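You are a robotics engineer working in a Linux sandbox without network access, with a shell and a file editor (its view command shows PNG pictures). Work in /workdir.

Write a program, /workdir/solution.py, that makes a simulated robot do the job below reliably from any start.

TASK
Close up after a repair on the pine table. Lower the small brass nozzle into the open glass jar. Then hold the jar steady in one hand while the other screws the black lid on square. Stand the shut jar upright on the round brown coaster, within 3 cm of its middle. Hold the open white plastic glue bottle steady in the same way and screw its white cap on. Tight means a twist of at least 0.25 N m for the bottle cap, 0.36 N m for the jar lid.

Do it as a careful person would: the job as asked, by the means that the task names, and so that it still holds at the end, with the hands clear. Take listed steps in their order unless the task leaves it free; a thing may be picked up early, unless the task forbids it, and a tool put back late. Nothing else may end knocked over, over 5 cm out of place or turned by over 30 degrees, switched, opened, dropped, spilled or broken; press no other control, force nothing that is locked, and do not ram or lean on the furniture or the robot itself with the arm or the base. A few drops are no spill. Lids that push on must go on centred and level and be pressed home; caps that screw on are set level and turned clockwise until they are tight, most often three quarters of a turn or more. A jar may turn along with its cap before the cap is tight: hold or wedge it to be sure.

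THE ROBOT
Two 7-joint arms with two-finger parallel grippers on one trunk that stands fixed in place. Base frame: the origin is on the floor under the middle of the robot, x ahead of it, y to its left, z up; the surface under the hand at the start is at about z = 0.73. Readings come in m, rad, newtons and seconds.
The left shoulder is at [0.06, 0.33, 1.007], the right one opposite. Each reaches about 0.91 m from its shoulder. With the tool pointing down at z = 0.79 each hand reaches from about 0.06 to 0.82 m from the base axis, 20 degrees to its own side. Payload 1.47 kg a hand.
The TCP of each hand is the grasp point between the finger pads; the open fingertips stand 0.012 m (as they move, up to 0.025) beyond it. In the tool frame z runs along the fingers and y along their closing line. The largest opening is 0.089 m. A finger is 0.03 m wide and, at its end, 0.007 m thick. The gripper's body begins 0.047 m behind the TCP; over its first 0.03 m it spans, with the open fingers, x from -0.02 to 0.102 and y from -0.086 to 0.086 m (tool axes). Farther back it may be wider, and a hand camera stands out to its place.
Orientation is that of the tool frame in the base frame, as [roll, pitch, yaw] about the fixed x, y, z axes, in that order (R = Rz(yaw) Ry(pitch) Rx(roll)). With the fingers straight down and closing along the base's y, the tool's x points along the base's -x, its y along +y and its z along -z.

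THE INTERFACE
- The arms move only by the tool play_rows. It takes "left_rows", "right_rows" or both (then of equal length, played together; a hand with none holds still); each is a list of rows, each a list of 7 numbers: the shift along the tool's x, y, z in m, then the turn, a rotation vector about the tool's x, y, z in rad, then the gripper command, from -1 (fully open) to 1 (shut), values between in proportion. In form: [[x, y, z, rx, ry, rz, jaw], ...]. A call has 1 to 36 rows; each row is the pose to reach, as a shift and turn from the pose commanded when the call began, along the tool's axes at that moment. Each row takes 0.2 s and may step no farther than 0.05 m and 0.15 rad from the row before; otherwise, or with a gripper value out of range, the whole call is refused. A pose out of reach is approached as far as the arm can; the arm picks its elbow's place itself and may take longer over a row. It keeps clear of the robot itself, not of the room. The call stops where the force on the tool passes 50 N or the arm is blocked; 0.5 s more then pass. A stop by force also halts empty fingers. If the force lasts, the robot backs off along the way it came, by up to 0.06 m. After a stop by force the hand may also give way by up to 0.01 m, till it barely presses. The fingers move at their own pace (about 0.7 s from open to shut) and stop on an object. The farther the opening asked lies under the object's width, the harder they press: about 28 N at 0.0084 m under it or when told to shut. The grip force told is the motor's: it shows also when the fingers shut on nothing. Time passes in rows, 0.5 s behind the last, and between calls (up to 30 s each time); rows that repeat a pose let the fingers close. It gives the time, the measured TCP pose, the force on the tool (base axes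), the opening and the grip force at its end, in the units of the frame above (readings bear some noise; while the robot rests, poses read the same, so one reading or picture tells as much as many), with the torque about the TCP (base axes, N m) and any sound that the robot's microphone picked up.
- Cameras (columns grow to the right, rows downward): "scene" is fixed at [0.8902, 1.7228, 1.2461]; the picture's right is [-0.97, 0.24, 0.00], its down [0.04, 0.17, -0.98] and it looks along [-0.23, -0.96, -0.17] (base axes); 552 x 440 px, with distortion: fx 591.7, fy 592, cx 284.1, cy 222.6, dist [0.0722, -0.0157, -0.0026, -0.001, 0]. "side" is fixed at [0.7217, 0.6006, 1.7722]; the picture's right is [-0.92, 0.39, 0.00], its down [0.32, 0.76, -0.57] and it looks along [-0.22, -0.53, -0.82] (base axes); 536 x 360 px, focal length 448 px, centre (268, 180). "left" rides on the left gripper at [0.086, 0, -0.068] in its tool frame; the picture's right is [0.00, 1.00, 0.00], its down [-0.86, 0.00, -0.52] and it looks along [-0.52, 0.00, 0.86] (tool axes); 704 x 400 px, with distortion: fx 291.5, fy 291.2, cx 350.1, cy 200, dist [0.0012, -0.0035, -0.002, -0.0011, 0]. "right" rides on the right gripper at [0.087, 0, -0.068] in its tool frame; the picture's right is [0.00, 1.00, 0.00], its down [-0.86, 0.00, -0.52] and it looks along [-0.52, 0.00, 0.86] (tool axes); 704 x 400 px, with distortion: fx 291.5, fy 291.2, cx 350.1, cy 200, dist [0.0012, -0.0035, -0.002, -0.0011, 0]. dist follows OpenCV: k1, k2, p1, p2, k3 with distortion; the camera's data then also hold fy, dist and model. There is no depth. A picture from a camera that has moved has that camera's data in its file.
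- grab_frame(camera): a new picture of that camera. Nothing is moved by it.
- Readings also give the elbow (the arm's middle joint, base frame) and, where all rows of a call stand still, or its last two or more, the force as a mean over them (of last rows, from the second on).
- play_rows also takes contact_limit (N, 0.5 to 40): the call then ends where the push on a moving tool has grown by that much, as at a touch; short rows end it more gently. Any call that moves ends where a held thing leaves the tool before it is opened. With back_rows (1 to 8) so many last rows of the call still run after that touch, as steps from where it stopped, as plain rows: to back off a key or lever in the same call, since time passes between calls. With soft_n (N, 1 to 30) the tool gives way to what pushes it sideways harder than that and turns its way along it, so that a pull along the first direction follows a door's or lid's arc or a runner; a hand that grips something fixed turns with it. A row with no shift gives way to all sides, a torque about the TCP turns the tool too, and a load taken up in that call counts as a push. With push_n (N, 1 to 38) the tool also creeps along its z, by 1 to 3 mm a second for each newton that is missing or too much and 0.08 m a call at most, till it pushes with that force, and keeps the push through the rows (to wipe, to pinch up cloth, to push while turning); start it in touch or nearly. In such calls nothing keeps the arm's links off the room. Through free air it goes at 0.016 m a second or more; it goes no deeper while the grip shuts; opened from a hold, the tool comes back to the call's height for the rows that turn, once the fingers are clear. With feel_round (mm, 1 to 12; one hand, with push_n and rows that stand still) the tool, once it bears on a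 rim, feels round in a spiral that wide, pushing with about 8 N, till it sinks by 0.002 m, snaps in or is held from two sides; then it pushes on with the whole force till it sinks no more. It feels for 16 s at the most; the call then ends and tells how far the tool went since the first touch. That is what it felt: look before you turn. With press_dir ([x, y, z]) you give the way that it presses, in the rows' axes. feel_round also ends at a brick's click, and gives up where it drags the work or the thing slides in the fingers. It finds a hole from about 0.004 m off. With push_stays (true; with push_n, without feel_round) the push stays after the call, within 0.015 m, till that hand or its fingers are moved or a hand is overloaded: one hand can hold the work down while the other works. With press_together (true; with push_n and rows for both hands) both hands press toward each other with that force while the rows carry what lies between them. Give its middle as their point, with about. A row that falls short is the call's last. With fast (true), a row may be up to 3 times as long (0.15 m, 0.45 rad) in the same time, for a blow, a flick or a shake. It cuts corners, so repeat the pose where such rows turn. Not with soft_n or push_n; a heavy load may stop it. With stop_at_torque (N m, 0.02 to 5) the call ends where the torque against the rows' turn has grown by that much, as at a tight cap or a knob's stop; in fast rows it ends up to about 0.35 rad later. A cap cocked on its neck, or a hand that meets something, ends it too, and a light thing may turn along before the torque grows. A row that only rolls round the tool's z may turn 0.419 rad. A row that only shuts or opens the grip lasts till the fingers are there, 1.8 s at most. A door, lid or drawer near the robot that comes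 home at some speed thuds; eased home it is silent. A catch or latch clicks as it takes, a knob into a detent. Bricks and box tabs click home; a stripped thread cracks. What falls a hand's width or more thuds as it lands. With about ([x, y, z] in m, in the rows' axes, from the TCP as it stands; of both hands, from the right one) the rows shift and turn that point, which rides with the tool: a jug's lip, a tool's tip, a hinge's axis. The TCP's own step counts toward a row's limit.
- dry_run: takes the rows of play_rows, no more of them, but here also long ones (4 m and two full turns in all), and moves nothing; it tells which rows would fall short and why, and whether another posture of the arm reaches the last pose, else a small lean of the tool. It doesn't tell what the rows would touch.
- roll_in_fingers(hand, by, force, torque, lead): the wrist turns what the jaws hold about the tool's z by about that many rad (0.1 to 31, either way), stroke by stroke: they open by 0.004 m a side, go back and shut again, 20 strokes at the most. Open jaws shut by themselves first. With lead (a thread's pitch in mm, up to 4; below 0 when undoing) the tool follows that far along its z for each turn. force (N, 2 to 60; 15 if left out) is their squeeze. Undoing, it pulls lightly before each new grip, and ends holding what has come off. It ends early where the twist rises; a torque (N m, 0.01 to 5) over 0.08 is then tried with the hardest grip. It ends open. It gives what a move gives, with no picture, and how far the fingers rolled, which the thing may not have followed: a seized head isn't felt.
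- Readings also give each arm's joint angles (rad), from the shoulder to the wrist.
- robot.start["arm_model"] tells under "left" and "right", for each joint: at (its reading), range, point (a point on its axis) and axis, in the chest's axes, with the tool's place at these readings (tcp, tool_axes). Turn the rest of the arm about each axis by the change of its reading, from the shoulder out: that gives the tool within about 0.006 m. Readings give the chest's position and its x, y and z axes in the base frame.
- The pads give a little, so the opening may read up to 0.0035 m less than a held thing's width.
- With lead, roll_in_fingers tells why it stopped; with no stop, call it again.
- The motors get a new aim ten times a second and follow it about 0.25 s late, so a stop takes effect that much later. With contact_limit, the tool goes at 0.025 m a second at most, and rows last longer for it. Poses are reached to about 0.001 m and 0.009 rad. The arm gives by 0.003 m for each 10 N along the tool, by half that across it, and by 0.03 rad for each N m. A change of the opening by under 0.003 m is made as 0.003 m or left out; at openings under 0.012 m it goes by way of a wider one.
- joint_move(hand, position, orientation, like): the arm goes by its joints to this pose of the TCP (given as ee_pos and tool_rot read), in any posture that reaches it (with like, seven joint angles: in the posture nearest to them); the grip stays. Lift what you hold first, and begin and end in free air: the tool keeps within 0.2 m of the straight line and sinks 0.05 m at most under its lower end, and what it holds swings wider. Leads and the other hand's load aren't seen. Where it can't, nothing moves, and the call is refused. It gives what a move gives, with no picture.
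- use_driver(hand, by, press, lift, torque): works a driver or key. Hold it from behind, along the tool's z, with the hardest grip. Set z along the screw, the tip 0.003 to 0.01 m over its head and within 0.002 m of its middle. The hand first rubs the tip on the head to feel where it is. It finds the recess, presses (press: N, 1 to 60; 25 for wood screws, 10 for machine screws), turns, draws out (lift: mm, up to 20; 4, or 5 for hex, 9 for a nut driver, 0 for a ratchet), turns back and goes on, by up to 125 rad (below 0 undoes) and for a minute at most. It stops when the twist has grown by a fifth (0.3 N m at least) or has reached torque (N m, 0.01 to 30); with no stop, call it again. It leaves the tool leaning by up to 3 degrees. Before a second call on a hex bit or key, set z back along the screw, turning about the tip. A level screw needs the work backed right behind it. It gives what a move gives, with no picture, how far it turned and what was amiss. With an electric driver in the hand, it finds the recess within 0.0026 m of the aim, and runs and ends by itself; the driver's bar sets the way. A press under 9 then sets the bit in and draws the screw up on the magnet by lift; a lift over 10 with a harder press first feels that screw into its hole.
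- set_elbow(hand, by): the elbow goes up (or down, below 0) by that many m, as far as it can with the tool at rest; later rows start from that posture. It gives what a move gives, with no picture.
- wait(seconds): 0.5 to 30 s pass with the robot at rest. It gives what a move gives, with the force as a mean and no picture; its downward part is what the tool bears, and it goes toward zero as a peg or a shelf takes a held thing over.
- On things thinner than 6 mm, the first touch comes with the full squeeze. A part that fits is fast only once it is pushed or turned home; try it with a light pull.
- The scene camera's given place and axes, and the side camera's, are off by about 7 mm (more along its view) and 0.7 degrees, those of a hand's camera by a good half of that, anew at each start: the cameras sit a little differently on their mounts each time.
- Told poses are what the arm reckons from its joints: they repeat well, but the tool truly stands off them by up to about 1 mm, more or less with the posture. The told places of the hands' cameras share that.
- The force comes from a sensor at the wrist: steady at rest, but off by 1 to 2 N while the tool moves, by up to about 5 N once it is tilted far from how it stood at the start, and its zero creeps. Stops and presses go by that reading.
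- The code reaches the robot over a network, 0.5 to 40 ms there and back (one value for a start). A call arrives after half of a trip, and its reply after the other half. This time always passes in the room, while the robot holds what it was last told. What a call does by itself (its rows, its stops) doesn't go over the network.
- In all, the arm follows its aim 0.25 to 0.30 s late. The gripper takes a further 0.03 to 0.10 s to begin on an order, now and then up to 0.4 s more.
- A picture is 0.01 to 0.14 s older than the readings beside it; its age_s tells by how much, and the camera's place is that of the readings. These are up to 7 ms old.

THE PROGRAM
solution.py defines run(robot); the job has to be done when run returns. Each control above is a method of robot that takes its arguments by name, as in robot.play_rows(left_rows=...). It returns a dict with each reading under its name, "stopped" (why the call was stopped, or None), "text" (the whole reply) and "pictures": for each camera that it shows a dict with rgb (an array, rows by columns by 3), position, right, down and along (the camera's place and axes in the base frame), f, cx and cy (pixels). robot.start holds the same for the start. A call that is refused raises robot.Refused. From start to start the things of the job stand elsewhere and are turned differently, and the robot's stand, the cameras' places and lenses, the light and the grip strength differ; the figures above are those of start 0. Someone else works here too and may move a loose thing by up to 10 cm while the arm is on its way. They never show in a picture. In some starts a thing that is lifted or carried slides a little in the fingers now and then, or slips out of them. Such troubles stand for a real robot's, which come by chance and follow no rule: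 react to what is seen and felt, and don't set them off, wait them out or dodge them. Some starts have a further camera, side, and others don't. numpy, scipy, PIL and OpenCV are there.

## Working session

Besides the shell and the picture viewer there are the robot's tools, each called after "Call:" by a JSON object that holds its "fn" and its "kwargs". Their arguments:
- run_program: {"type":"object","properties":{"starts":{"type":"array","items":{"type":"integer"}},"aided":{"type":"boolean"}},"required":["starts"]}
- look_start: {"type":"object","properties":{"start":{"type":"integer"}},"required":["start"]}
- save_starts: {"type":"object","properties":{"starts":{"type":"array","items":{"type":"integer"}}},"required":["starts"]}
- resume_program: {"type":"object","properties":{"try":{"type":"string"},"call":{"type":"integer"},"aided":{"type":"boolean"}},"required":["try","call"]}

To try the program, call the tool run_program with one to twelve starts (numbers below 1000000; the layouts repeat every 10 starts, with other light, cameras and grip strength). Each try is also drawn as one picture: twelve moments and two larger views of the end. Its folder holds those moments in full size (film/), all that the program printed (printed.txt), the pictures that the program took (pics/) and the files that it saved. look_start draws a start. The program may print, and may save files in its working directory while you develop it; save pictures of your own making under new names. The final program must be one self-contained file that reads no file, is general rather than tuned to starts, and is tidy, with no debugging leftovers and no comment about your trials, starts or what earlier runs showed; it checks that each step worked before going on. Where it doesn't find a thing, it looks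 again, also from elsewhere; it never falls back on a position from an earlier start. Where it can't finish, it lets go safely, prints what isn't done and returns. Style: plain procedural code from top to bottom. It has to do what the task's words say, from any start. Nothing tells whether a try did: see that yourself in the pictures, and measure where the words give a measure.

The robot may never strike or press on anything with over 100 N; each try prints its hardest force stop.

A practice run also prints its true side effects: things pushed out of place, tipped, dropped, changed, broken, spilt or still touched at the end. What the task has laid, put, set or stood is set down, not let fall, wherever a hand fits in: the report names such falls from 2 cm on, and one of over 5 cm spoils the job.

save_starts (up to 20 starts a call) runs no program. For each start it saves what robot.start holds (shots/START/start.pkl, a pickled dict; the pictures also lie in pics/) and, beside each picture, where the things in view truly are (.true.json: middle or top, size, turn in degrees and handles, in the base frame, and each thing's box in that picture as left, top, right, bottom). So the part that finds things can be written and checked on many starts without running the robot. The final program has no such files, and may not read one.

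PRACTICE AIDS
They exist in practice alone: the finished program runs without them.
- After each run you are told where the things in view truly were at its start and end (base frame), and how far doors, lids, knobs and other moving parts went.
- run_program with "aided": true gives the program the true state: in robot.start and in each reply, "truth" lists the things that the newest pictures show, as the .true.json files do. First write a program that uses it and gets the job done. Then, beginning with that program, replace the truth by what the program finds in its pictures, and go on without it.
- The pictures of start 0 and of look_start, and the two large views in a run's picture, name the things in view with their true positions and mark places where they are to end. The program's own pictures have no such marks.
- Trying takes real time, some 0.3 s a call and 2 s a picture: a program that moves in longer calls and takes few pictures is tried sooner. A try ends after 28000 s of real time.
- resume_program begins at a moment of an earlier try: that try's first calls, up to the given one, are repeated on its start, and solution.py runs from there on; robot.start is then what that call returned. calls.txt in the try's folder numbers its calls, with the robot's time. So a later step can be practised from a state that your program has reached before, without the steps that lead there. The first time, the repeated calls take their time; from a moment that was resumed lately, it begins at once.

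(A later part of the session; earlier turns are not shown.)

```bash
cd /workdir; cat src/1_head.py src/2_kin.py src/3_plan.py
```

```text
"""Close up after a repair: nozzle into the jar, lid on, jar onto the coaster, cap on the glue bottle.

One hand holds a vessel from the side while the other screws from above.
Things are found with the hand cameras, and every arm movement is first checked against a model of
the robot, the room and the things. Lengths are in m, angles in rad, places in the base frame.
"""
import math
from types import SimpleNamespace

import cv2
import numpy as np
from scipy.optimize import least_squares
from scipy.spatial.transform import Rotation

TABLE = 0.73
COASTER_TOP = 0.008
UP = np.array([0.0, 0.0, 1.0])
HANDS = ("left", "right")
OTHER = {"left": "right", "right": "left"}
FULL_OPENING = 0.089
HEADINGS = np.radians(np.arange(0, 360, 15))

# The outline of each thing as upright cylinders: (radius, top above its foot).
SHAPES = {
    "nozzle": [(0.012, 0.013), (0.007, 0.042)],
    "lying nozzle": [(0.022, 0.022)],
    "jar": [(0.033, 0.080), (0.028, 0.101)],
    "shut jar": [(0.033, 0.080), (0.029, 0.104)],
    "lid": [(0.028, 0.015)],
    "bottle": [(0.026, 0.118), (0.019, 0.141)],
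    "shut bottle": [(0.026, 0.118), (0.019, 0.145)],
    "cap": [(0.0185, 0.016)],
    "coaster": [(0.065, COASTER_TOP)],
}

# How wide each thing is where it is gripped, and how high the fingertips stay when it is taken from above.
WIDTHS = {"nozzle": 0.014, "jar": 0.066, "lid": 0.056, "bottle": 0.052, "cap": 0.037}
PINCH_HEIGHTS = {"nozzle": 0.022, "lid": 0.002, "cap": 0.002}
# For each vessel: its closure, the heights of its rim, of its thread's start and of the hands that may hold it,
# and the twist at which it is tight (N m).
VESSELS = {
    "jar": SimpleNamespace(closure="lid", rim=0.098, seat=0.089, holds=(0.059,), twist=0.36),
    "bottle": SimpleNamespace(closure="cap", rim=0.138, seat=0.129, holds=(0.062, 0.080), twist=0.25),
}

# The right arm at zero joint angles as capsules, from its shoulder: (link, one end, other end, radius).
LINK_CAPSULES = [
    (0, (0, 0, -0.25), (0, 0, -0.10), 0.052),
    (1, (0, 0, -0.10), (0, 0, 0), 0.050),
    (1, (0, -0.015, 0), (0, 0.03, 0), 0.052),
    (2, (0, 0.03, 0), (0, 0.082, 0), 0.050),
    (2, (0, 0.082, 0), (0, 0.072, 0.09), 0.046),
    (2, (0, 0.072, 0.09), (0, 0, 0.15), 0.046),
    (2, (0, 0, 0.13), (0, 0, 0.19), 0.048),
    (3, (0, 0, 0.19), (0, 0, 0.25), 0.048),
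    (3, (0, 0.01, 0.25), (0.0525, 0.025, 0.293), 0.049),
    (3, (0.0525, 0.025, 0.293), (0.0525, -0.02, 0.293), 0.049),
    (4, (0.0525, -0.02, 0.293), (0.0525, -0.08, 0.293), 0.047),
    (4, (0.0525, -0.08, 0.293), (-0.02, -0.06, 0.36), 0.044),
    (4, (-0.02, -0.06, 0.36), (-0.025, 0, 0.38), 0.044),
    (4, (-0.025, 0, 0.38), (-0.025, 0, 0.46), 0.043),
    (5, (-0.025, 0, 0.46), (-0.025, 0, 0.49), 0.042),
    (5, (-0.025, 0, 0.49), (-0.025, -0.07, 0.56), 0.030),
    (5, (-0.025, -0.072, 0.56), (-0.025, -0.068, 0.6355), 0.034),
    (6, (-0.025, -0.04, 0.6355), (-0.025, 0.022, 0.6355), 0.042),
    (6, (-0.025, 0, 0.6355), (-0.101, 0, 0.6355), 0.041),
    (6, (-0.101, 0, 0.6355), (-0.101, 0, 0.73), 0.040),
]
LINK_MARGIN = 0.008

# One half of the gripper's body, its camera and its side box as balls in the tool frame: (x, y, z, radius).
HAND_BALLS = [
    (-0.008, 0.014, -0.062, 0.016), (-0.008, 0.039, -0.062, 0.016),
    (0.017, 0.014, -0.062, 0.016), (0.017, 0.039, -0.062, 0.016),
    (0.004, 0.010, -0.088, 0.031), (0.004, 0.026, -0.088, 0.030),
    (0.001, 0.019, -0.115, 0.035), (0.0, 0.012, -0.142, 0.039),
    (-0.049, 0.009, -0.090, 0.010), (-0.049, 0.009, -0.114, 0.010), (-0.038, 0.008, -0.093, 0.012),
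    (0.094, 0.005, -0.083, 0.018), (0.070, 0.0, -0.103, 0.009), (0.052, 0.0, -0.115, 0.009),
]
GRIPPER, FINGER, LOAD = 7, 8, 9


class Setback(Exception):
    """A step did not work, and may be tried again."""


# ---------------------------------------------------------------- kinematics

def turn_z(angle):
    c, s = math.cos(angle), math.sin(angle)
    return np.array([[c, -s, 0], [s, c, 0], [0, 0, 1]])


def tool_frame(heading, lean=0.0):
    """Fingers down, with the camera on the side away from the heading, then leant toward the heading."""
    return turn_z(heading) @ Rotation.from_rotvec([0, -lean, 0]).as_matrix() @ np.diag([-1.0, 1.0, -1.0])


def side_frame(heading, dip):
    """Fingers along the heading and a little downward, with the camera on top."""
    return tool_frame(heading + math.pi, dip - math.pi / 2)


def on_table(xy, height=0.0):
    return np.array([xy[0], xy[1], TABLE + height])


def fingertip(opening):
    """How far the fingertips stand beyond the TCP; they swing forward as they close."""
    return math.sqrt(0.055 ** 2 - (opening / 2 - 0.009) ** 2) - 0.030


def link_frames(arm, joints):
    """For each set of joint angles, how each link is turned and shifted from where it is at zero angles."""
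    joints = np.atleast_2d(joints)
    turns, shifts = [np.tile(np.eye(3), (len(joints), 1, 1))], [np.zeros((len(joints), 3))]
    for axis, point, angle in zip(arm.axes, arm.points, joints.T):
        step = Rotation.from_rotvec(angle[:, None] * axis).as_matrix()
        shifts.append(shifts[-1] + (turns[-1] @ (point - step @ point)[..., None])[..., 0])
        turns.append(turns[-1] @ step)
    return np.stack(turns, 1), np.stack(shifts, 1)


def carried(turns, shifts, points):
    return (turns @ points[..., None])[..., 0] + shifts


def make_arm(start, hand):
    model, chest = start["arm_model"][hand], np.array(start["chest position"])
    axes = np.array(model["axis"]) / np.linalg.norm(model["axis"], axis=1, keepdims=True)
    told = SimpleNamespace(axes=axes, points=model["point"] + chest)
    (turns,), (shifts,) = link_frames(told, -np.array(model["at"]))
    arm = SimpleNamespace(axes=carried(turns[:7], 0, axes), points=carried(turns[:7], shifts[:7], told.points),
                          tcp=turns[7] @ (model["tcp"] + chest) + shifts[7], limits=np.array(model["range"]).T,
                          tool=Rotation.from_matrix(turns[7] @ np.array(model["tool_axes"]).T).as_matrix())
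    mirror = np.array([1, 1 if hand == "right" else -1, 1])
    balls = np.array([[*(centre * mirror + arm.points[0]), radius + LINK_MARGIN, link]
                      for link, a, b, radius in LINK_CAPSULES
                      for centre in np.linspace(a, b, int(math.dist(a, b) / 0.04) + 2)])
    arm.centres, arm.radii, arm.links = balls[:, :3], balls[:, 3], balls[:, 4].astype(int)
    return arm


def forward(arm, joints):
    """The TCP's places, the tool's frames and the Jacobians."""
    turns, shifts = link_frames(arm, joints)
    tcp = turns[:, 7] @ arm.tcp + shifts[:, 7]
    axes = carried(turns[:, :7], 0, arm.axes)
    levers = tcp[:, None] - carried(turns[:, :7], shifts[:, :7], arm.points)
    return tcp, turns[:, 7] @ arm.tool, np.concatenate([np.cross(axes, levers), axes], 2).transpose(0, 2, 1)


def inverse(arm, places, frames, seeds, steps=30):
    """Joint angles for each pose, reached from its seed by least joint motion, and which of them are good."""
    joints = np.atleast_2d(seeds).astype(float)
    for _ in range(steps):
        tcp, tool, jacobian = forward(arm, joints)
        twist = Rotation.from_matrix(frames @ tool.transpose(0, 2, 1)).as_rotvec()
        error = np.concatenate([places - tcp, twist], 1)
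        if np.abs(error).max() < 2e-5:
            break
        across = jacobian.transpose(0, 2, 1)
        change = (across @ np.linalg.solve(jacobian @ across + 1e-4 * np.eye(6), error[..., None]))[..., 0]
        change *= 0.4 / np.maximum(0.4, np.abs(change).max(1, keepdims=True))
        joints = np.clip(joints + change, *arm.limits)
    return joints, np.abs(error).max(1) < 5e-4


def follow(arm, joints, places, frames):
    """The joint angles along straight moves to the given poses, as play_rows would make them, and how far each goes well."""
    tcp, tool, _ = forward(arm, joints)
    twist = Rotation.from_matrix(frames @ tool.transpose(0, 2, 1)).as_rotvec()
    count = math.ceil(max(np.linalg.norm(places - tcp, axis=1).max() / 0.03, np.linalg.norm(twist, axis=1).max() / 0.2, 1))
    track, good = [np.atleast_2d(joints)], [np.ones(len(tcp), bool)]
    for part in np.arange(1, count + 1) / count:
        frame = Rotation.from_rotvec(part * twist).as_matrix() @ tool
        step, reached = inverse(arm, tcp + part * (places - tcp), frame, track[-1], 6)
        good.append(good[-1] & reached & (np.abs(step - track[-1]).max(1) < 0.4))
        track.append(step)
    return np.stack(track[1:], 1), np.stack(good[1:], 1)


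def droop(arm, joints):
    """How far the elbow hangs below the wrist; joint_move lifts an elbow that hangs low, to a place of its own."""
    turns, shifts = link_frames(arm, joints)
    return (carried(turns[:, 5], shifts[:, 5], arm.points[5]) - carried(turns[:, 3], shifts[:, 3], arm.points[3]))[:, 2]


def strain(arm, joints):
    """A cost that grows near joint limits, near singular postures and with a low elbow."""
    spare = np.minimum(joints - arm.limits[0], arm.limits[1] - joints).min(1)
    weakest, low = np.linalg.svd(forward(arm, joints)[2], compute_uv=False)[:, -1], droop(arm, joints)
    return (6 * np.maximum(0, 0.4 - spare) + 30 * np.maximum(0, 0.09 - weakest) + 10 * np.maximum(0, low - 0.08)
            + 100 * ((spare < 0.08) | (low > 0.16)))


# ---------------------------------------------------------------- clearance

def hand_balls(opening, load):
    """The gripper at this opening, and what it carries, in the tool frame: (x, y, z, radius, part)."""
    pad, tip = opening / 2, fingertip(opening)
    joint = np.array([0, pad + 0.012, tip - 0.044, 0.008])
    knuckle = np.array([0, 0.049 + 0.37 * opening, -0.041 - 0.27 * opening, 0.008])
    finger = [(x, pad + 0.004, tip - 0.004, 0.004) for x in (-0.012, 0, 0.012)]
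    finger += [(x, pad + 0.006, tip - back, 0.007) for x in (-0.009, 0.009) for back in (0.016, 0.030)]
    finger += [joint + (x, 0, 0, 0) for x in (-0.007, 0.007)]
    finger += [joint + part * (knuckle - joint) for part in (0.35, 0.7, 1)] + [(knuckle + (0, 0.05, -0.08, 0.008)) / 2]
    half = np.array([[*ball, GRIPPER] for ball in HAND_BALLS] + [[*ball, FINGER] for ball in finger])
    return np.concatenate([half, half * (1, -1, 1, 1, 1), load])


def robot_balls(cell, hand, joints, opening=None, load=None):
    """Centres, radii and part numbers of the balls that stand for one arm."""
    arm = cell.arms[hand]
    tool = hand_balls(cell.now[hand + "_opening"] if opening is None else opening,
                      cell.loads[hand] if load is None else load)
    turns, shifts = link_frames(arm, joints)
    links = np.concatenate([arm.links, np.full(len(tool), 7)])
    rest = np.concatenate([arm.centres, tool[:, :3] @ arm.tool.T + arm.tcp])
    return (carried(turns[:, links], shifts[:, links], rest), np.concatenate([arm.radii, tool[:, 3]]),
            np.concatenate([arm.links, tool[:, 4].astype(int)]))


def outside(*offsets):
    """The signed distance to a box, from the distances beyond each of its pairs of faces."""
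    return np.sqrt(sum(np.maximum(offset, 0) ** 2 for offset in offsets)) + np.minimum(np.max(offsets, 0), 0)


def box_gaps(points, middle, axes, half):
    return outside(*(np.abs(points @ axis - middle @ axis) - reach for axis, reach in zip(axes.T, half)))


def ball_gaps(centres, radii, others, other_radii):
    """For each ball, the gap to the nearest of the others."""
    centres, others = centres.astype(np.float32), others.astype(np.float32)
    gaps = -2 * others @ np.swapaxes(centres, -1, -2)
    gaps += (centres ** 2).sum(-1)[..., None, :] + 1e-6
    gaps += (others ** 2).sum(-1)[..., None]
    np.sqrt(gaps, out=gaps)
    gaps -= other_radii[:, None].astype(np.float32)
    return gaps.min(-2) - radii


def clearance(cell, hand, joints, opening=None, load=None, target=None):
    """The smallest gap between the arm and anything else, for each posture.

    With a target, that thing is left out, and the fingers and the load may come down to the table.
    """
    centres, radii, parts = robot_balls(cell, hand, joints, opening, load)
    partner = robot_balls(cell, OTHER[hand], joints_of(cell, OTHER[hand]))
    gaps = np.where(parts > 1, centres[..., 2] - TABLE, 1.0)
    if target:
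        gaps = gaps + 0.05 * (parts >= FINGER)
    for box in cell.room.boxes:
        gaps = np.minimum(gaps, np.where(parts > 1, box_gaps(centres, *box), 1.0))
    for name, thing in cell.things.items():
        if name != target:
            across = np.hypot(centres[..., 0] - thing.foot[0], centres[..., 1] - thing.foot[1])
            for radius, top in SHAPES[thing.kind]:
                gaps = np.minimum(gaps, outside(across - radius, centres[..., 2] - thing.foot[2] - top))
    gaps = (gaps - radii).min(1)
    for outer, inner in ((parts >= GRIPPER, parts <= 4), ((parts == 5) | (parts == 6), parts <= 2)):
        own = ball_gaps(centres[:, outer], radii[outer], centres[:, inner], radii[inner])
        gaps = np.minimum(gaps, own.min(1) + LINK_MARGIN)
    mine, theirs = (parts < LOAD if target else parts >= 0), (partner[2] < LOAD if target else partner[2] >= 0)
    return np.minimum(gaps, ball_gaps(centres[:, mine], radii[mine], partner[0][0, theirs], partner[1][theirs]).min(1))


def joints_of(cell, hand):
    return np.array(cell.now[hand + "_joint angles"])


# ---------------------------------------------------------------- planning

LEVERS = np.array([0.7, 0.7, 0.5, 0.55, 0.27, 0.27, 0.11])
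WORK_GAP = 0.003
TRAVEL_GAP = 0.02
TRAVEL_HEIGHT = 0.15
NO_LOAD = np.zeros((0, 5))


def postures(cell, hand, poses, approach=(), like=None, tries=600, **scene):
    """Clear postures for the given poses (place, frame, cost), the best first; those like the given one are favoured.

    The approach lists straight steps back from the pose, each as (against the fingers' direction, upward).
    Each option holds the places and the joint angles at the pose and after each of these steps.
    """
    arm, like = cell.arms[hand], joints_of(cell, hand) if like is None else like
    places, frames, costs = (np.array(column) for column in zip(*poses))
    index = np.arange(max(tries, 5 * len(poses))) % len(poses)
    seeds = np.where(cell.random.random((len(index), 1)) < 0.3, like + cell.random.normal(0, 0.6, (len(index), 7)),
                     0.8 * cell.random.uniform(*arm.limits, (len(index), 7)))
    seeds[:len(poses)] = like
    joints, good = inverse(arm, places[index], frames[index], np.clip(seeds, *arm.limits))
    good &= strain(arm, joints) < 50
    if not good.any():
        return []
    joints, index = joints[good, None], index[good]
    stops, gaps = places[index, None], clearance(cell, hand, joints[:, 0], **scene)
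    for back, rise in approach:
        if gaps.max() <= WORK_GAP:
            return []
        joints, index, stops, gaps = (column[gaps > WORK_GAP] for column in (joints, index, stops, gaps))
        goal = stops[:, -1] - back * frames[index, :, 2] * (1, 1, 0) + rise * UP
        track, good = follow(arm, joints[:, -1], goal, frames[index])
        gaps = np.minimum(gaps, clearance(cell, hand, track.reshape(-1, 7), **scene).reshape(len(track), -1).min(1))
        gaps[~good[:, -1] | (strain(arm, track[:, -1]) > 50)] = 0
        joints, stops = np.concatenate([joints, track[:, -1:]], 1), np.concatenate([stops, goal[:, None]], 1)
    total = (costs[index] + (strain(arm, joints[:, 0]) + strain(arm, joints[:, -1])) / 2
             + 150 * np.maximum(0, 0.018 - gaps) + swing(joints[:, -1], like) / 2)
    options = []
    for k in np.argsort(total):
        if gaps[k] > WORK_GAP and all(o.index != index[k] or swing(o.joints[0], joints[k, 0]) > 0.3 for o in options):
            options.append(SimpleNamespace(hand=hand, index=index[k], frame=frames[index[k]], stops=stops[k],
                                           joints=joints[k], cost=total[k]))
    return options


def swing(a, b):
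    """How far two postures lie apart."""
    return np.linalg.norm((a - b) * LEVERS ** 0.5, axis=-1)


def at_ease(cell, hand):
    """The arm's posture at the start, with the wrist rolled as it is now."""
    return np.append(cell.robot.start[hand + "_joint angles"][:6], joints_of(cell, hand)[6])


def without(cell, *names):
    """The cell as it would be with these things taken off the table."""
    return SimpleNamespace(**{**vars(cell), "things": {key: cell.things[key] for key in cell.things if key not in names}})


def as_if(cell, hand, joints, opening):
    """The cell as it would be with an arm in another posture."""
    return SimpleNamespace(**{**vars(cell), "now": {**cell.now, hand + "_joint angles": joints, hand + "_opening": opening}})


def footing(cell, places):
    """How far inside the table's edges, and away from the laptop and the lamp's corner, these places lie."""
    inside, *beside = (box_gaps(places, middle, axes, half[:2])
                       for middle, axes, half in (cell.room.table, cell.room.laptop, cell.room.corner))
    return np.minimum(-inside, np.minimum(*beside))


def between(a, b, step=0.02):
    """Postures from a to b, so close that no part of the arm moves farther than the step between two."""
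    return np.linspace(a, b, math.ceil(np.abs(b - a) @ LEVERS / step) + 2)


def free_route(cell, hand, goal, rounds):
    """Postures to pass on a way through free air, well above the things; None where none is found."""
    arm, start = cell.arms[hand], joints_of(cell, hand)

    def measure(joints):
        centres, radii, parts = robot_balls(cell, hand, joints)
        height = (centres[..., 2] - radii)[:, parts > 2].min(1) - TABLE
        return np.stack([clearance(cell, hand, joints) - TRAVEL_GAP, (height - TRAVEL_HEIGHT) / 4,
                         (0.15 - droop(arm, joints)) / 4], 1)

    ends = np.array([start, goal])
    slack = np.minimum(measure(ends), 0) - 0.002

    def clear(a, b):
        path = between(a, b)
        away = np.abs(path[:, None] - ends) @ LEVERS
        needed = np.minimum((slack + 0.01 * np.maximum(0, away - 0.3)[..., None]).min(1), 0)
        return all((measure(path[part]) >= needed[part]).all() for part in (slice(None, None, 6), slice(None)))

    def branch(tree, k):
        return [tree[k][0]] + (branch(tree, tree[k][1]) if k else [])

    route, trees = [start, goal] if clear(start, goal) else None, ([(start, 0)], [(goal, 0)])
    for count in range(0 if route else rounds):
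        mine, theirs = trees[count % 2], trees[1 - count % 2]
        aim = np.clip(start + cell.random.random() * (goal - start) + cell.random.normal(0, 0.3 + count / rounds, 7),
                      arm.limits[0] + 0.1, arm.limits[1] - 0.1)
        near = int(np.argmin([np.abs(node - aim) @ LEVERS for node, _ in mine]))
        aim = mine[near][0] + (aim - mine[near][0]) * min(1, 0.7 / (np.abs(aim - mine[near][0]) @ LEVERS))
        if clear(mine[near][0], aim):
            mine.append((aim, near))
            far = int(np.argmin([np.abs(node - aim) @ LEVERS for node, _ in theirs]))
            if clear(aim, theirs[far][0]):
                route = branch(mine, len(mine) - 1)[::-1] + branch(theirs, far)
                route = route[::-1] if count % 2 else route
                break
    if route is None:
        return None
    short = [0]
    while short[-1] < len(route) - 1:
        short.append(next((k for k in range(len(route) - 1, short[-1] + 1, -1) if clear(route[short[-1]], route[k])),
                          short[-1] + 1))
    return [stop for a, b in zip(short, short[1:]) for stop in split_swing(arm, route[a], route[b])]


def split_swing(arm, a, b):
    """Cuts a joint move into pieces whose tool paths joint_move accepts."""
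    tcp = forward(arm, np.linspace(a, b, 15))[0]
    swing = np.linalg.norm(tcp - np.linspace(tcp[0], tcp[-1], 15), axis=1).max()
    if swing < 0.12 and tcp[:, 2].min() > min(tcp[0, 2], tcp[-1, 2]) - 0.03:
        return [b]
    return split_swing(arm, a, (a + b) / 2) + split_swing(arm, (a + b) / 2, b)


def carry_route(cell, hand, start, goal, load, opening, rounds):
    """Postures that carry a load over the bare table without tipping it more than need be; None where none is found."""
    arm, middle = cell.arms[hand], load[:, :3].mean(0)
    tcp, tool, _ = forward(arm, np.array([start, goal]))
    first, last = tcp + tool @ middle
    upward = tool.transpose(0, 2, 1) @ UP
    corners = (first + last) / 2 + np.linspace(0, 0.2, 400)[:, None] * cell.random.normal(0, 1, (400, 3))
    height = max(first[2], last[2])
    corners[:, 2] = np.clip(corners[:, 2], height, height + 0.1 * (height > TABLE + 0.13))
    ways = np.concatenate([np.linspace(first, corners, 15, axis=1), np.linspace(corners, last, 15, axis=1)], 1)
    lengths = np.linalg.norm(np.diff(ways, axis=1), axis=2).sum(1)
    ranked = corners[np.argsort(lengths + 30 * np.maximum(0, 0.06 - footing(cell, ways)).mean(1))]
    for count in range(rounds):
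        corner = ranked[cell.random.integers(1 + 3 * count)]
        legs = np.array([math.dist(first, corner), math.dist(corner, last)]) + 1e-6
        pieces = math.ceil(max(legs.sum() / 0.1, np.abs(goal - start).max() / 0.4, 1))
        part = np.linspace(0, 1, pieces + 1)[:, None]
        places = np.hstack([np.interp(part, [0, legs[0] / legs.sum(), 1], axis) for axis in zip(first, corner, last)])
        seeds = start + part * (goal - start) + np.sin(math.pi * part) * cell.random.normal(0, 0.06 * min(count, 6), 7)
        frames = forward(arm, seeds)[1]
        tipped = carried(frames, 0, upward[0] + part * (upward[1] - upward[0]))
        axes = np.cross(tipped, UP)
        sines = np.linalg.norm(axes, axis=1, keepdims=True) + 1e-9
        frames = Rotation.from_rotvec(axes / sines * np.arctan2(sines, tipped[:, 2:])).as_matrix() @ frames
        stops, good = inverse(arm, places - frames @ middle, frames, np.clip(seeds, *arm.limits), 12)
        if not good.all() or np.abs(np.diff(stops, axis=0)).max() > 0.7 or strain(arm, stops[1:]).max() > 50:
            continue
        path = np.concatenate([between(a, b) for a, b in zip(stops, stops[1:])])
        tcp, tool, _ = forward(arm, path)
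        gaps = clearance(cell, hand, path, load=load, opening=opening)
        tilts = np.arccos(np.clip(tool @ upward[0] @ UP, -1, 1))
        sag = min(first[2], last[2]) - (tcp + tool @ middle)[:, 2].min()
        if tilts.max() < tilts[-1] + 0.1 and sag < 0.01 and gaps.min() > min(0.012, gaps[0], gaps[-1]) - 0.002:
            return list(stops[1:])
    return None
```

```bash
cd /workdir; cat src/4_move.py src/5_talk.py src/8_run.py
```

```text
# ---------------------------------------------------------------- moving

def attempt(action, cell, *arguments):
    """Carries out an action; False after a setback."""
    try:
        action(cell, *arguments)
    except (Setback, cell.robot.Refused) as setback:
        print(f"Setback: {setback}.")
        return False
    return True


def note(cell, reply):
    cell.now.update(reply)
    return reply


def pose_of(cell, hand):
    return np.array(cell.now[hand + "_ee_pos"]), Rotation.from_euler("xyz", cell.now[hand + "_tool_rot"]).as_matrix()


def check_load(cell, hand):
    name = cell.held[hand]
    if name and (cell.now[hand + "_opening"] < WIDTHS[name] / 2 or "left the tool" in (cell.now["stopped"] or "")):
        here, tool = pose_of(cell, hand)
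        below = on_table(here + tool @ cell.loads[hand][:, :3].mean(0))
        cell.things[name] = SimpleNamespace(kind=kinds_of(cell)[name][0], foot=below, turn=0.0)
        cell.held[hand], cell.loads[hand] = None, NO_LOAD
        raise Setback(f"the {name} slipped out of the {hand} hand")


def play(cell, hand, steps, **options):
    """Plays rows (shift and turn in the tool's axes) with the grip as it is."""
    jaw = float(np.clip(1 - 2 * cell.grips[hand] / FULL_OPENING, -1, 1))
    rows = [[*map(float, step), jaw] for step in steps]
    reply = note(cell, cell.robot.play_rows(**{hand + "_rows": rows}, **options))
    check_load(cell, hand)
    return reply


def set_grip(cell, hand, opening):
    """Asks for an opening, waits for the fingers and returns the opening that they have."""
    cell.grips[hand] = opening
    for _ in range(3):
        reply = play(cell, hand, np.zeros((3, 6)))
        over = reply[hand + "_opening"] - opening
        if not reply["stopped"] and (abs(over) < 0.002 or (over > 0 and reply[hand + "_gripper_force"] > 15)):
            break
    return reply[hand + "_opening"]


def slide(cell, hand, place, frame=None, step=0.025, **options):
    """Moves the tool straight to a pose; returns why it was stopped, or None."""
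    here, tool = pose_of(cell, hand)
    twist = np.zeros(3) if frame is None else Rotation.from_matrix(tool.T @ frame).as_rotvec()
    change = np.concatenate([tool.T @ (place - here), twist])
    count = min(36, math.ceil(max(np.linalg.norm(change[:3]) / step, np.linalg.norm(twist) / 0.12, 1)))
    return play(cell, hand, np.arange(1, count + 1)[:, None] / count * change, **options)["stopped"]


def slide_to(cell, hand, place, frame=None, **options):
    """A straight move that has to arrive."""
    stopped = slide(cell, hand, place, frame, **options)
    short = math.dist(pose_of(cell, hand)[0], place)
    if stopped or short > 0.004:
        raise Setback(f"the {hand} hand stayed {short:.3f} m short of its aim ({stopped or 'no stop was told'})")


def settle(cell, hand, place, frame):
    """Takes out what is left of the pose's error."""
    for _ in range(3):
        here, tool = pose_of(cell, hand)
        if math.dist(here, place) < 0.0004 and Rotation.from_matrix(tool.T @ frame).magnitude() < 0.005:
            return
        slide_to(cell, hand, place, frame)


def touch_down(cell, hand, place, frame, beyond=0.0):
    """Goes down to a place, or so far beyond, unless the tool touches first; returns how far above the place it ends."""
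    above = pose_of(cell, hand)[0][2] - place[2]
    for _ in range(4):
        before = above
        stopped = above > 0.015 and slide(cell, hand, place + 0.01 * UP, frame, step=0.005, contact_limit=5)
        stopped = stopped or slide(cell, hand, place - beyond * UP, frame, step=0.002, contact_limit=4)
        above = pose_of(cell, hand)[0][2] - place[2]
        if not stopped or above < 0.002 or before - above < 0.0015:
            break
    return above


def lift_clear(cell, hand):
    """Takes a hand that is among the things up, straight or at a slant, as far as the arm stays clear of the room."""
    arm, (here, tool), joints = cell.arms[hand], pose_of(cell, hand), joints_of(cell, hand)
    bare = without(cell, *cell.things)
    if here[2] > TABLE + 0.135 and clearance(cell, hand, joints)[0] >= min(0, clearance(bare, hand, joints)[0]):
        return
    inward = (arm.points[0] - here) * (1, 1, 0) / np.linalg.norm((arm.points[0] - here)[:2])
    slants = np.array([(0, 0, 0), (0.02, 0, 0), (-0.02, 0, 0), (0.05, 0, 0), (0, 0.03, 0), (0, -0.03, 0)])
    goals = on_table(here, max(0.19, here[2] - TABLE + 0.03)) + slants @ (inward, np.cross(UP, inward), UP)
    track, good = follow(arm, np.tile(joints, (len(goals), 1)), goals, np.tile(tool, (len(goals), 1, 1)))
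    gaps = clearance(cell, hand, track.reshape(-1, 7)).reshape(good.shape)
    room = clearance(bare, hand, np.vstack([joints, *track]), target="table")
    parts = np.cumprod(good & (room[1:] > min(room[0], 0) - 0.001).reshape(good.shape), axis=1).mean(1)
    best = np.argmax(np.minimum(gaps, 0.003).mean(1) + 0.01 * parts - 1e-4 * np.arange(len(goals)))
    slide(cell, hand, here + parts[best] * (goals[best] - here), contact_limit=15)


def pass_through(cell, hand, route):
    """Goes through the postures; False where the robot refuses one or takes another in its place."""
    for count, joints in enumerate(route, 1):
        (tcp,), (tool,), _ = forward(cell.arms[hand], joints)
        try:
            reply = note(cell, cell.robot.joint_move(hand=hand, position=tcp.tolist(), like=joints.tolist(),
                                                     orientation=Rotation.from_matrix(tool).as_euler("xyz").tolist()))
        except cell.robot.Refused:
            return False
        check_load(cell, hand)
        if reply["stopped"]:
            raise Setback(f"the {hand} arm was stopped on its way ({reply['stopped']})")
        if np.abs(joints_of(cell, hand) - joints).max() > 0.25:
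            planned, taken = robot_balls(cell, hand, np.array([joints, joints_of(cell, hand)]))[0]
            if count < len(route) or np.abs(planned - taken).max() > 0.04:
                return False
    return True


def travel(cell, options, detour=True):
    """Goes to the outer end of the best option that has a route, if need be by way of parking; returns that option."""
    if not options:
        raise Setback("no clear posture was found")
    hand = options[0].hand
    if not cell.held[hand]:
        lift_clear(cell, hand)
    for rounds, count in ((0, 1), (40, 4), (250, 3)):
        for option in options[:count]:
            if cell.held[hand]:
                route = carry_route(cell, hand, joints_of(cell, hand), option.joints[-1], cell.loads[hand],
                                    cell.now[hand + "_opening"], 12 + rounds // 8)
            else:
                route = free_route(cell, hand, option.joints[-1], rounds)
            if route and pass_through(cell, hand, route):
                return option
    if cell.held[hand] or not detour:
        raise Setback(f"no clear way was found for the {hand} arm")
    park(cell, hand)
    return travel(cell, options, detour=False)


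def park(cell, hand):
    """Takes the hand out of the other's way, up on its own side."""
    side = 1 if hand == "left" else -1
    if cell.parked[hand] is not None and np.abs(cell.parked[hand] - joints_of(cell, hand)).max() < 0.02:
        return
    poses = [(on_table((x, side * y), 0.31), tool_frame(heading), 8 * (0.45 - y) + 5 * (x - 0.3))
             for x in (0.3, 0.38) for y in (0.45, 0.38, 0.31, 0.24) for heading in HEADINGS[::3]]
    travel(cell, postures(cell, hand, poses, like=at_ease(cell, hand), tries=300), detour=False)
    cell.parked[hand] = joints_of(cell, hand)


def park_both(cell):
    """Parks both hands, the higher one first unless the other is in its way."""
    higher, lower = sorted(HANDS, key=lambda hand: -cell.now[hand + "_ee_pos"][2])
    attempt(park, cell, higher)
    park(cell, lower)
    park(cell, higher)


# ---------------------------------------------------------------- looking

# Places from the table's middle to look down on, with the hand and the heading that suit them.
SURVEY = [("left", (-0.17, 0.2), 0), ("right", (0.12, -0.27), 180), ("right", (-0.17, -0.2), 0),
          ("left", (0.02, 0.28), 180), ("right", (-0.12, -0.05), 90), ("left", (-0.2, 0.05), -90),
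          ("right", (-0.05, -0.3), -90), ("left", (-0.22, 0.3), 90)]


def make_room_model(table, edges, laptop, sides):
    """All that the arms keep away from, as boxes (middle, axes, half sizes), from where the table and the laptop are."""
    room = SimpleNamespace(table=(table, edges, TABLE_HALF), laptop=(laptop, sides, LAPTOP_HALF + (0.002, 0.002, 0.011)),
                           corner=(table + edges @ (0.34, 0.36, 0), edges, np.array([0.2, 0.25, 0])),
                           screen=(laptop + sides @ (0.157, 0, 0.135), sides @ Rotation.from_rotvec([0, 0.23, 0]).as_matrix(),
                                   np.array([0.008, 0.185, 0.135])))
    wall = (table + edges @ (0, -0.964, 0), edges, np.array([2, 0.5, 2]))
    back = (table + edges @ (0.86, 0, 0), edges, np.array([0.5, 2, 2]))
    case = (table + edges @ (0.335, -0.15, 0), edges, np.array([0.035, 0.11, 0.05]))
    lamp = (table + edges @ (0.405, 0.43, 0), edges, np.array([0.2, 0.25, 0.45]))
    platform = (np.array([-0.04, 0, 0.64]), np.eye(3), np.array([0.2, 0.45, 0.1]))
    mast = (np.array([-0.06, 0, 1.2]), np.eye(3), np.array([0.12, 0.09, 0.6]))
    room.boxes = [room.laptop, room.screen, wall, back, case, lamp, platform, mast]
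    return room


def find_room(cell, views):
    views = [uncluttered(view, "table") for view in views]
    table, laptop = (sharpen(views, next(best_places(views, kind, on_table((0.6, 0)), 0.24, 0.012, TURNS[kind], 0.015)), 0.012)
                     for kind in ("table", "laptop"))
    cell.room = make_room_model(table.foot, turn_z(table.turn), laptop.foot, turn_z(laptop.turn))


def make_eye(cell, hand):
    picture, (here, tool) = cell.now["pictures"][hand], pose_of(cell, hand)
    return SimpleNamespace(place=(picture["position"] - here) @ tool, view=picture["along"] @ tool, error=np.zeros(6))


def take_aim(cell, hand, spot, distance, heading, lean):
    """Takes the hand's camera to this far from a spot, as nearly at the heading and the lean as may be."""
    eye = cell.eyes[hand]
    frames = [(tool_frame(heading + turn, lean + tilt), 2.5 * abs(turn) + 4 * tilt)
              for turn in HEADINGS[::2] - math.pi for tilt in (0, 0.27, 0.54) if lean + tilt < 0.1]
    poses = [(spot - frame @ (eye.place + distance * eye.view), frame, cost) for frame, cost in frames]
    options = postures(cell, hand, poses, like=at_ease(cell, hand), tries=300)
    if (not options or options[0].cost > 4) and cell.grips[OTHER[hand]] > 0:
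        park(cell, OTHER[hand])
        options = postures(cell, hand, poses, like=at_ease(cell, hand), tries=300)
    travel(cell, options)


def is_sure(found, margin=0.0):
    return found.share > 0.5 and found.score > (0.4 if "nozzle" in found.kind else 0.5) + margin


def kinds_of(cell):
    """The things that may stand about by now, the most distinct first, each with the ways it may look."""
    kinds = {name: [name] for name in ("lid", "jar", "bottle", "coaster", "cap")}
    if "jar" not in cell.shut:
        kinds["nozzle"] = ["nozzle", "lying nozzle"]
    for name in cell.shut:
        kinds[name] = ["shut " + name]
        del kinds[VESSELS[name].closure]
    return kinds


def sort_out(cell, views):
    """Finds the things anew in views of the whole table."""
    before, cell.things, middle = cell.things, {}, cell.room.table[0]
    for name in list(cell.shut):
        closure = VESSELS[name].closure
        if closure not in cell.done and is_sure(find(cell, views, [closure], middle, 0.45), 0.1):
            del cell.shut[name]
    for name, kinds in kinds_of(cell).items():
        found = find(cell, views, kinds, middle, 0.45)
        if name in before and name in cell.shut:
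            unmoved = find(cell, views, kinds, on_table(before[name].foot), 0.02)
            found = unmoved if is_sure(unmoved) and unmoved.score > found.score - 0.15 else found
        if is_sure(found):
            cell.things[name] = found
    jar, coaster = cell.things.get("jar"), cell.things.get("coaster")
    if jar and coaster and math.dist(jar.foot, coaster.foot) < 0.055:
        cell.things["jar"] = find(cell, views, [jar.kind], jar.foot + COASTER_TOP * UP, 0.016)


def survey(cell):
    """Looks over the table for all loose things, and from further places where some are missing."""
    views = []
    for hand in HANDS:
        if cell.grips[hand] < FULL_OPENING:
            set_grip(cell, hand, FULL_OPENING)
    if cell.things:
        attempt(park_both, cell)
    for hand, spot, heading in SURVEY:
        middle, axes, _ = cell.room.table
        take_aim(cell, hand, middle + axes[:, :2] @ spot, 0.42, math.radians(heading), -0.54)
        views.append(take_view(cell, hand))
        if len(views) == 3 and not cell.calibrated:
            find_room(cell, cell.first_views + views)
        if len(views) >= 3:
            sort_out(cell, views)
            if set(kinds_of(cell)) <= set(cell.things) | cell.done or not open_steps(cell):
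                break
    for hand in HANDS:
        marks = [name for name in ("jar", "lid", "cap")
                 if name in cell.things and math.dist(cell.things[name].foot[:2], cell.arms[hand].points[0, :2]) < 0.68]
        if marks and hand not in cell.calibrated:
            attempt(calibrate, cell, hand, marks[0], [view for view in views if view.camera == hand])


def look_into_jar(cell):
    """Whether the nozzle shows on the jar's bottom, seen down through its mouth."""
    jar = cell.things["jar"]
    hand = hands_for(jar.foot)[0]
    take_aim(cell, hand, jar.foot + VESSELS["jar"].rim * UP, 0.2, 0.0, -0.54)
    view = take_view(cell, hand)
    columns, rows, _ = pixels(view, jar.foot + rings(*[(radius, 0.02) for radius in np.linspace(0.002, 0.026, 9)]))
    navy = cv2.remap(view.planes[NAVY], np.float32([columns]), np.float32([rows]), cv2.INTER_LINEAR)
    return (navy > 0.05).sum() >= 3


def look_at(cell, hand, name):
    """Measures a thing with the hand's camera and notes others that have moved; returns the view if it shows the thing."""
    view, shown = take_view(cell, hand), False
    for key, thing in cell.things.items():
        found = find(cell, [view], [thing.kind], thing.foot, 0.016)
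        if not is_sure(found, 0.05):
            elsewhere = find(cell, [view], [thing.kind], thing.foot, 0.12)
            if elsewhere.score > found.score + 0.1 and is_sure(elsewhere, 0.0 if key == name else 0.1):
                found = elsewhere
        if is_sure(found, -0.15) if key == name else is_sure(found, 0.1) and math.dist(found.foot, thing.foot) > 0.02:
            cell.things[key], shown = found, shown or key == name
    return view if shown else None


def look_around(cell, hand, name):
    """Looks for a thing from higher up and from several sides."""
    for heading in HEADINGS[::8]:
        take_aim(cell, hand, cell.things[name].foot, 0.38, heading, 0.0)
        if look_at(cell, hand, name):
            return
    raise Setback(f"the {name} is no longer to be seen")


def circle_views(cell, hand, name):
    """Close views of a thing from three sides, begun anew where it moves in between."""
    views, heading = [], math.atan2(*-pose_of(cell, hand)[1][1::-1, 0])
    for _ in range(9):
        thing = cell.things[name]
        level = level_of(thing.kind)
        take_aim(cell, hand, thing.foot + level * UP, 0.26 - 0.7 * level, heading + 2.1 * len(views), 0.0)
        view = look_at(cell, hand, name)
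        if not view:
            look_around(cell, hand, name)
        views = views + [view] if view and math.dist(cell.things[name].foot, thing.foot) < 0.025 else []
        if len(views) == 3:
            return views
    raise Setback(f"the {name} could not be seen from all sides")


def forward_error(view, found):
    """How much farther along its view a camera sits than told, going by how large a thing looks."""
    errors, view, scores = np.linspace(-0.02, 0.02, 21), uncluttered(view, found.kind), []
    for error in errors:
        aim(view, error * np.eye(6)[2])
        scores.append(next(best_places([view], found.kind, found.foot, 0.007, 0.0005, [0], 0.0012)).score)
    return np.average(errors, weights=np.maximum(0, np.array(scores) - max(scores) + 0.1))


def calibrate(cell, hand, mark, far_views):
    """Finds how the hand's camera sits on its mount, as what makes its views agree on where the things are."""
    views = circle_views(cell, hand, mark) + far_views
    ahead = np.median([forward_error(view, cell.things[mark]) for view in views[:3]])
    guess = np.concatenate([ahead * np.eye(6)[2]] + [thing.foot[:2] for thing in cell.things.values()])
    doubts = np.repeat([0.0025, 0.005, 0.05], [3, 3, len(guess) - 6])
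    sightings = []
    for count, view in enumerate(views):
        aim(view, guess[:6])
        for k, (name, thing) in enumerate(cell.things.items()):
            found = find(cell, [view], [thing.kind], thing.foot, 0.02)
            point = found.foot + level_of(found.kind) * UP
            if is_sure(found, 0.05) and found.share > 0.85 and name != "coaster":
                spread = 0.0015 if name == mark and count < 3 else 0.005
                sightings.append((view, k, point[2], np.array(pixels(view, point)[:2]), spread * view.focal[0]))

    def misfits(unknowns):
        places = unknowns[6:].reshape(-1, 2)
        for view in views:
            aim(view, unknowns[:6])
        return np.concatenate([(unknowns - guess) / doubts] + [
            (pixels(view, np.append(places[k], level))[:2] - seen) / spread for view, k, level, seen, spread in sightings])

    fit = least_squares(misfits, guess, loss="soft_l1", x_scale=0.001)
    cell.eyes[hand].error = fit.x[:6]
    for thing, place in zip(cell.things.values(), fit.x[6:].reshape(-1, 2)):
        thing.foot = np.append(place, thing.foot[2])
    cell.calibrated.append(hand)


# ---------------------------------------------------------------- the job

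MOST_ROUNDS = 16


def free_hand(cell, hand):
    """Lowers what the hand still holds to where it rests, opens the fingers and lifts the hand."""
    if cell.held[hand]:
        here, tool = pose_of(cell, hand)
        cell.held[hand] = None
        touch_down(cell, hand, on_table(here, 0.02), tool)
    if cell.now[hand + "_gripper_force"] > 10:
        let_go(cell, hand, min(FULL_OPENING, cell.now[hand + "_opening"] + 0.012))
    lift_clear(cell, hand)


def let_go_safely(cell):
    """Sets down what is carried and frees both hands, the higher one first."""
    for hand in sorted(HANDS, key=lambda hand: -cell.now[hand + "_ee_pos"][2]):
        if cell.held[hand]:
            attempt(put_aside, cell, hand)
        attempt(free_hand, cell, hand)


def open_steps(cell):
    """The steps that are left, each with its words, the things that it needs, its function and its arguments."""
    jar, coaster = cell.things.get("jar"), cell.things.get("coaster")
    placed = jar and coaster and math.dist(jar.foot[:2], coaster.foot[:2]) < 0.022
    loose = set(kinds_of(cell))
    steps = [("nozzle" in cell.things or "nozzle" not in cell.done,
              "lower the nozzle into the jar", {"nozzle", "jar"}, lower_nozzle),
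             ("lid" not in cell.done, "screw the lid on the jar", {"jar", "lid"} & loose, close_up, "jar"),
             (not placed, "stand the jar on the coaster", {"jar", "coaster"}, stand_on_coaster),
             ("cap" not in cell.done, "screw the cap on the bottle", {"bottle", "cap"} & loose, close_up, "bottle")]
    return [step for is_open, *step in steps if is_open]


def next_step(cell):
    """Looks at how things stand, and takes the first step that is left."""
    survey(cell)
    if "nozzle" not in cell.done | set(cell.things) and "jar" in cell.things and look_into_jar(cell):
        cell.done.add("nozzle")
    cell.steps = open_steps(cell)
    if cell.steps:
        words, needs, step, *arguments = cell.steps[0]
        missing = needs - set(cell.things)
        for name, vessel in VESSELS.items():
            if vessel.closure in missing:  # it may sit on its vessel, which a touch will tell
                cell.shut[name] = 0.0
        if missing:
            raise Setback("the " + " and the ".join(sorted(missing)) + " could not be found")
        print(f"Next: {words}.")
        step(cell, *arguments)


def make_cell(robot):
    """All that is known of the robot, the room, the things and the job."""
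    cell = SimpleNamespace(robot=robot, now=dict(robot.start), random=np.random.default_rng(1),
                           arms={hand: make_arm(robot.start, hand) for hand in HANDS},
                           grips=dict.fromkeys(HANDS, FULL_OPENING), loads=dict.fromkeys(HANDS, NO_LOAD),
                           held=dict.fromkeys(HANDS), levels={}, parked=dict.fromkeys(HANDS), calibrated=[],
                           things={}, shut={}, done=set())
    cell.eyes = {hand: make_eye(cell, hand) for hand in HANDS}
    cell.first_views = [make_view(cell, camera, picture) for camera, picture in cell.now["pictures"].items() if camera != "scene"]
    cell.steps = open_steps(cell)
    find_room(cell, cell.first_views)
    return cell


def run(robot):
    cell = make_cell(robot)
    for _ in range(MOST_ROUNDS):
        if not attempt(next_step, cell):
            let_go_safely(cell)
        if not cell.steps:
            break
    attempt(park_both, cell)
    for words, *_ in open_steps(cell):
        print(f"Not done: {words}.")
```

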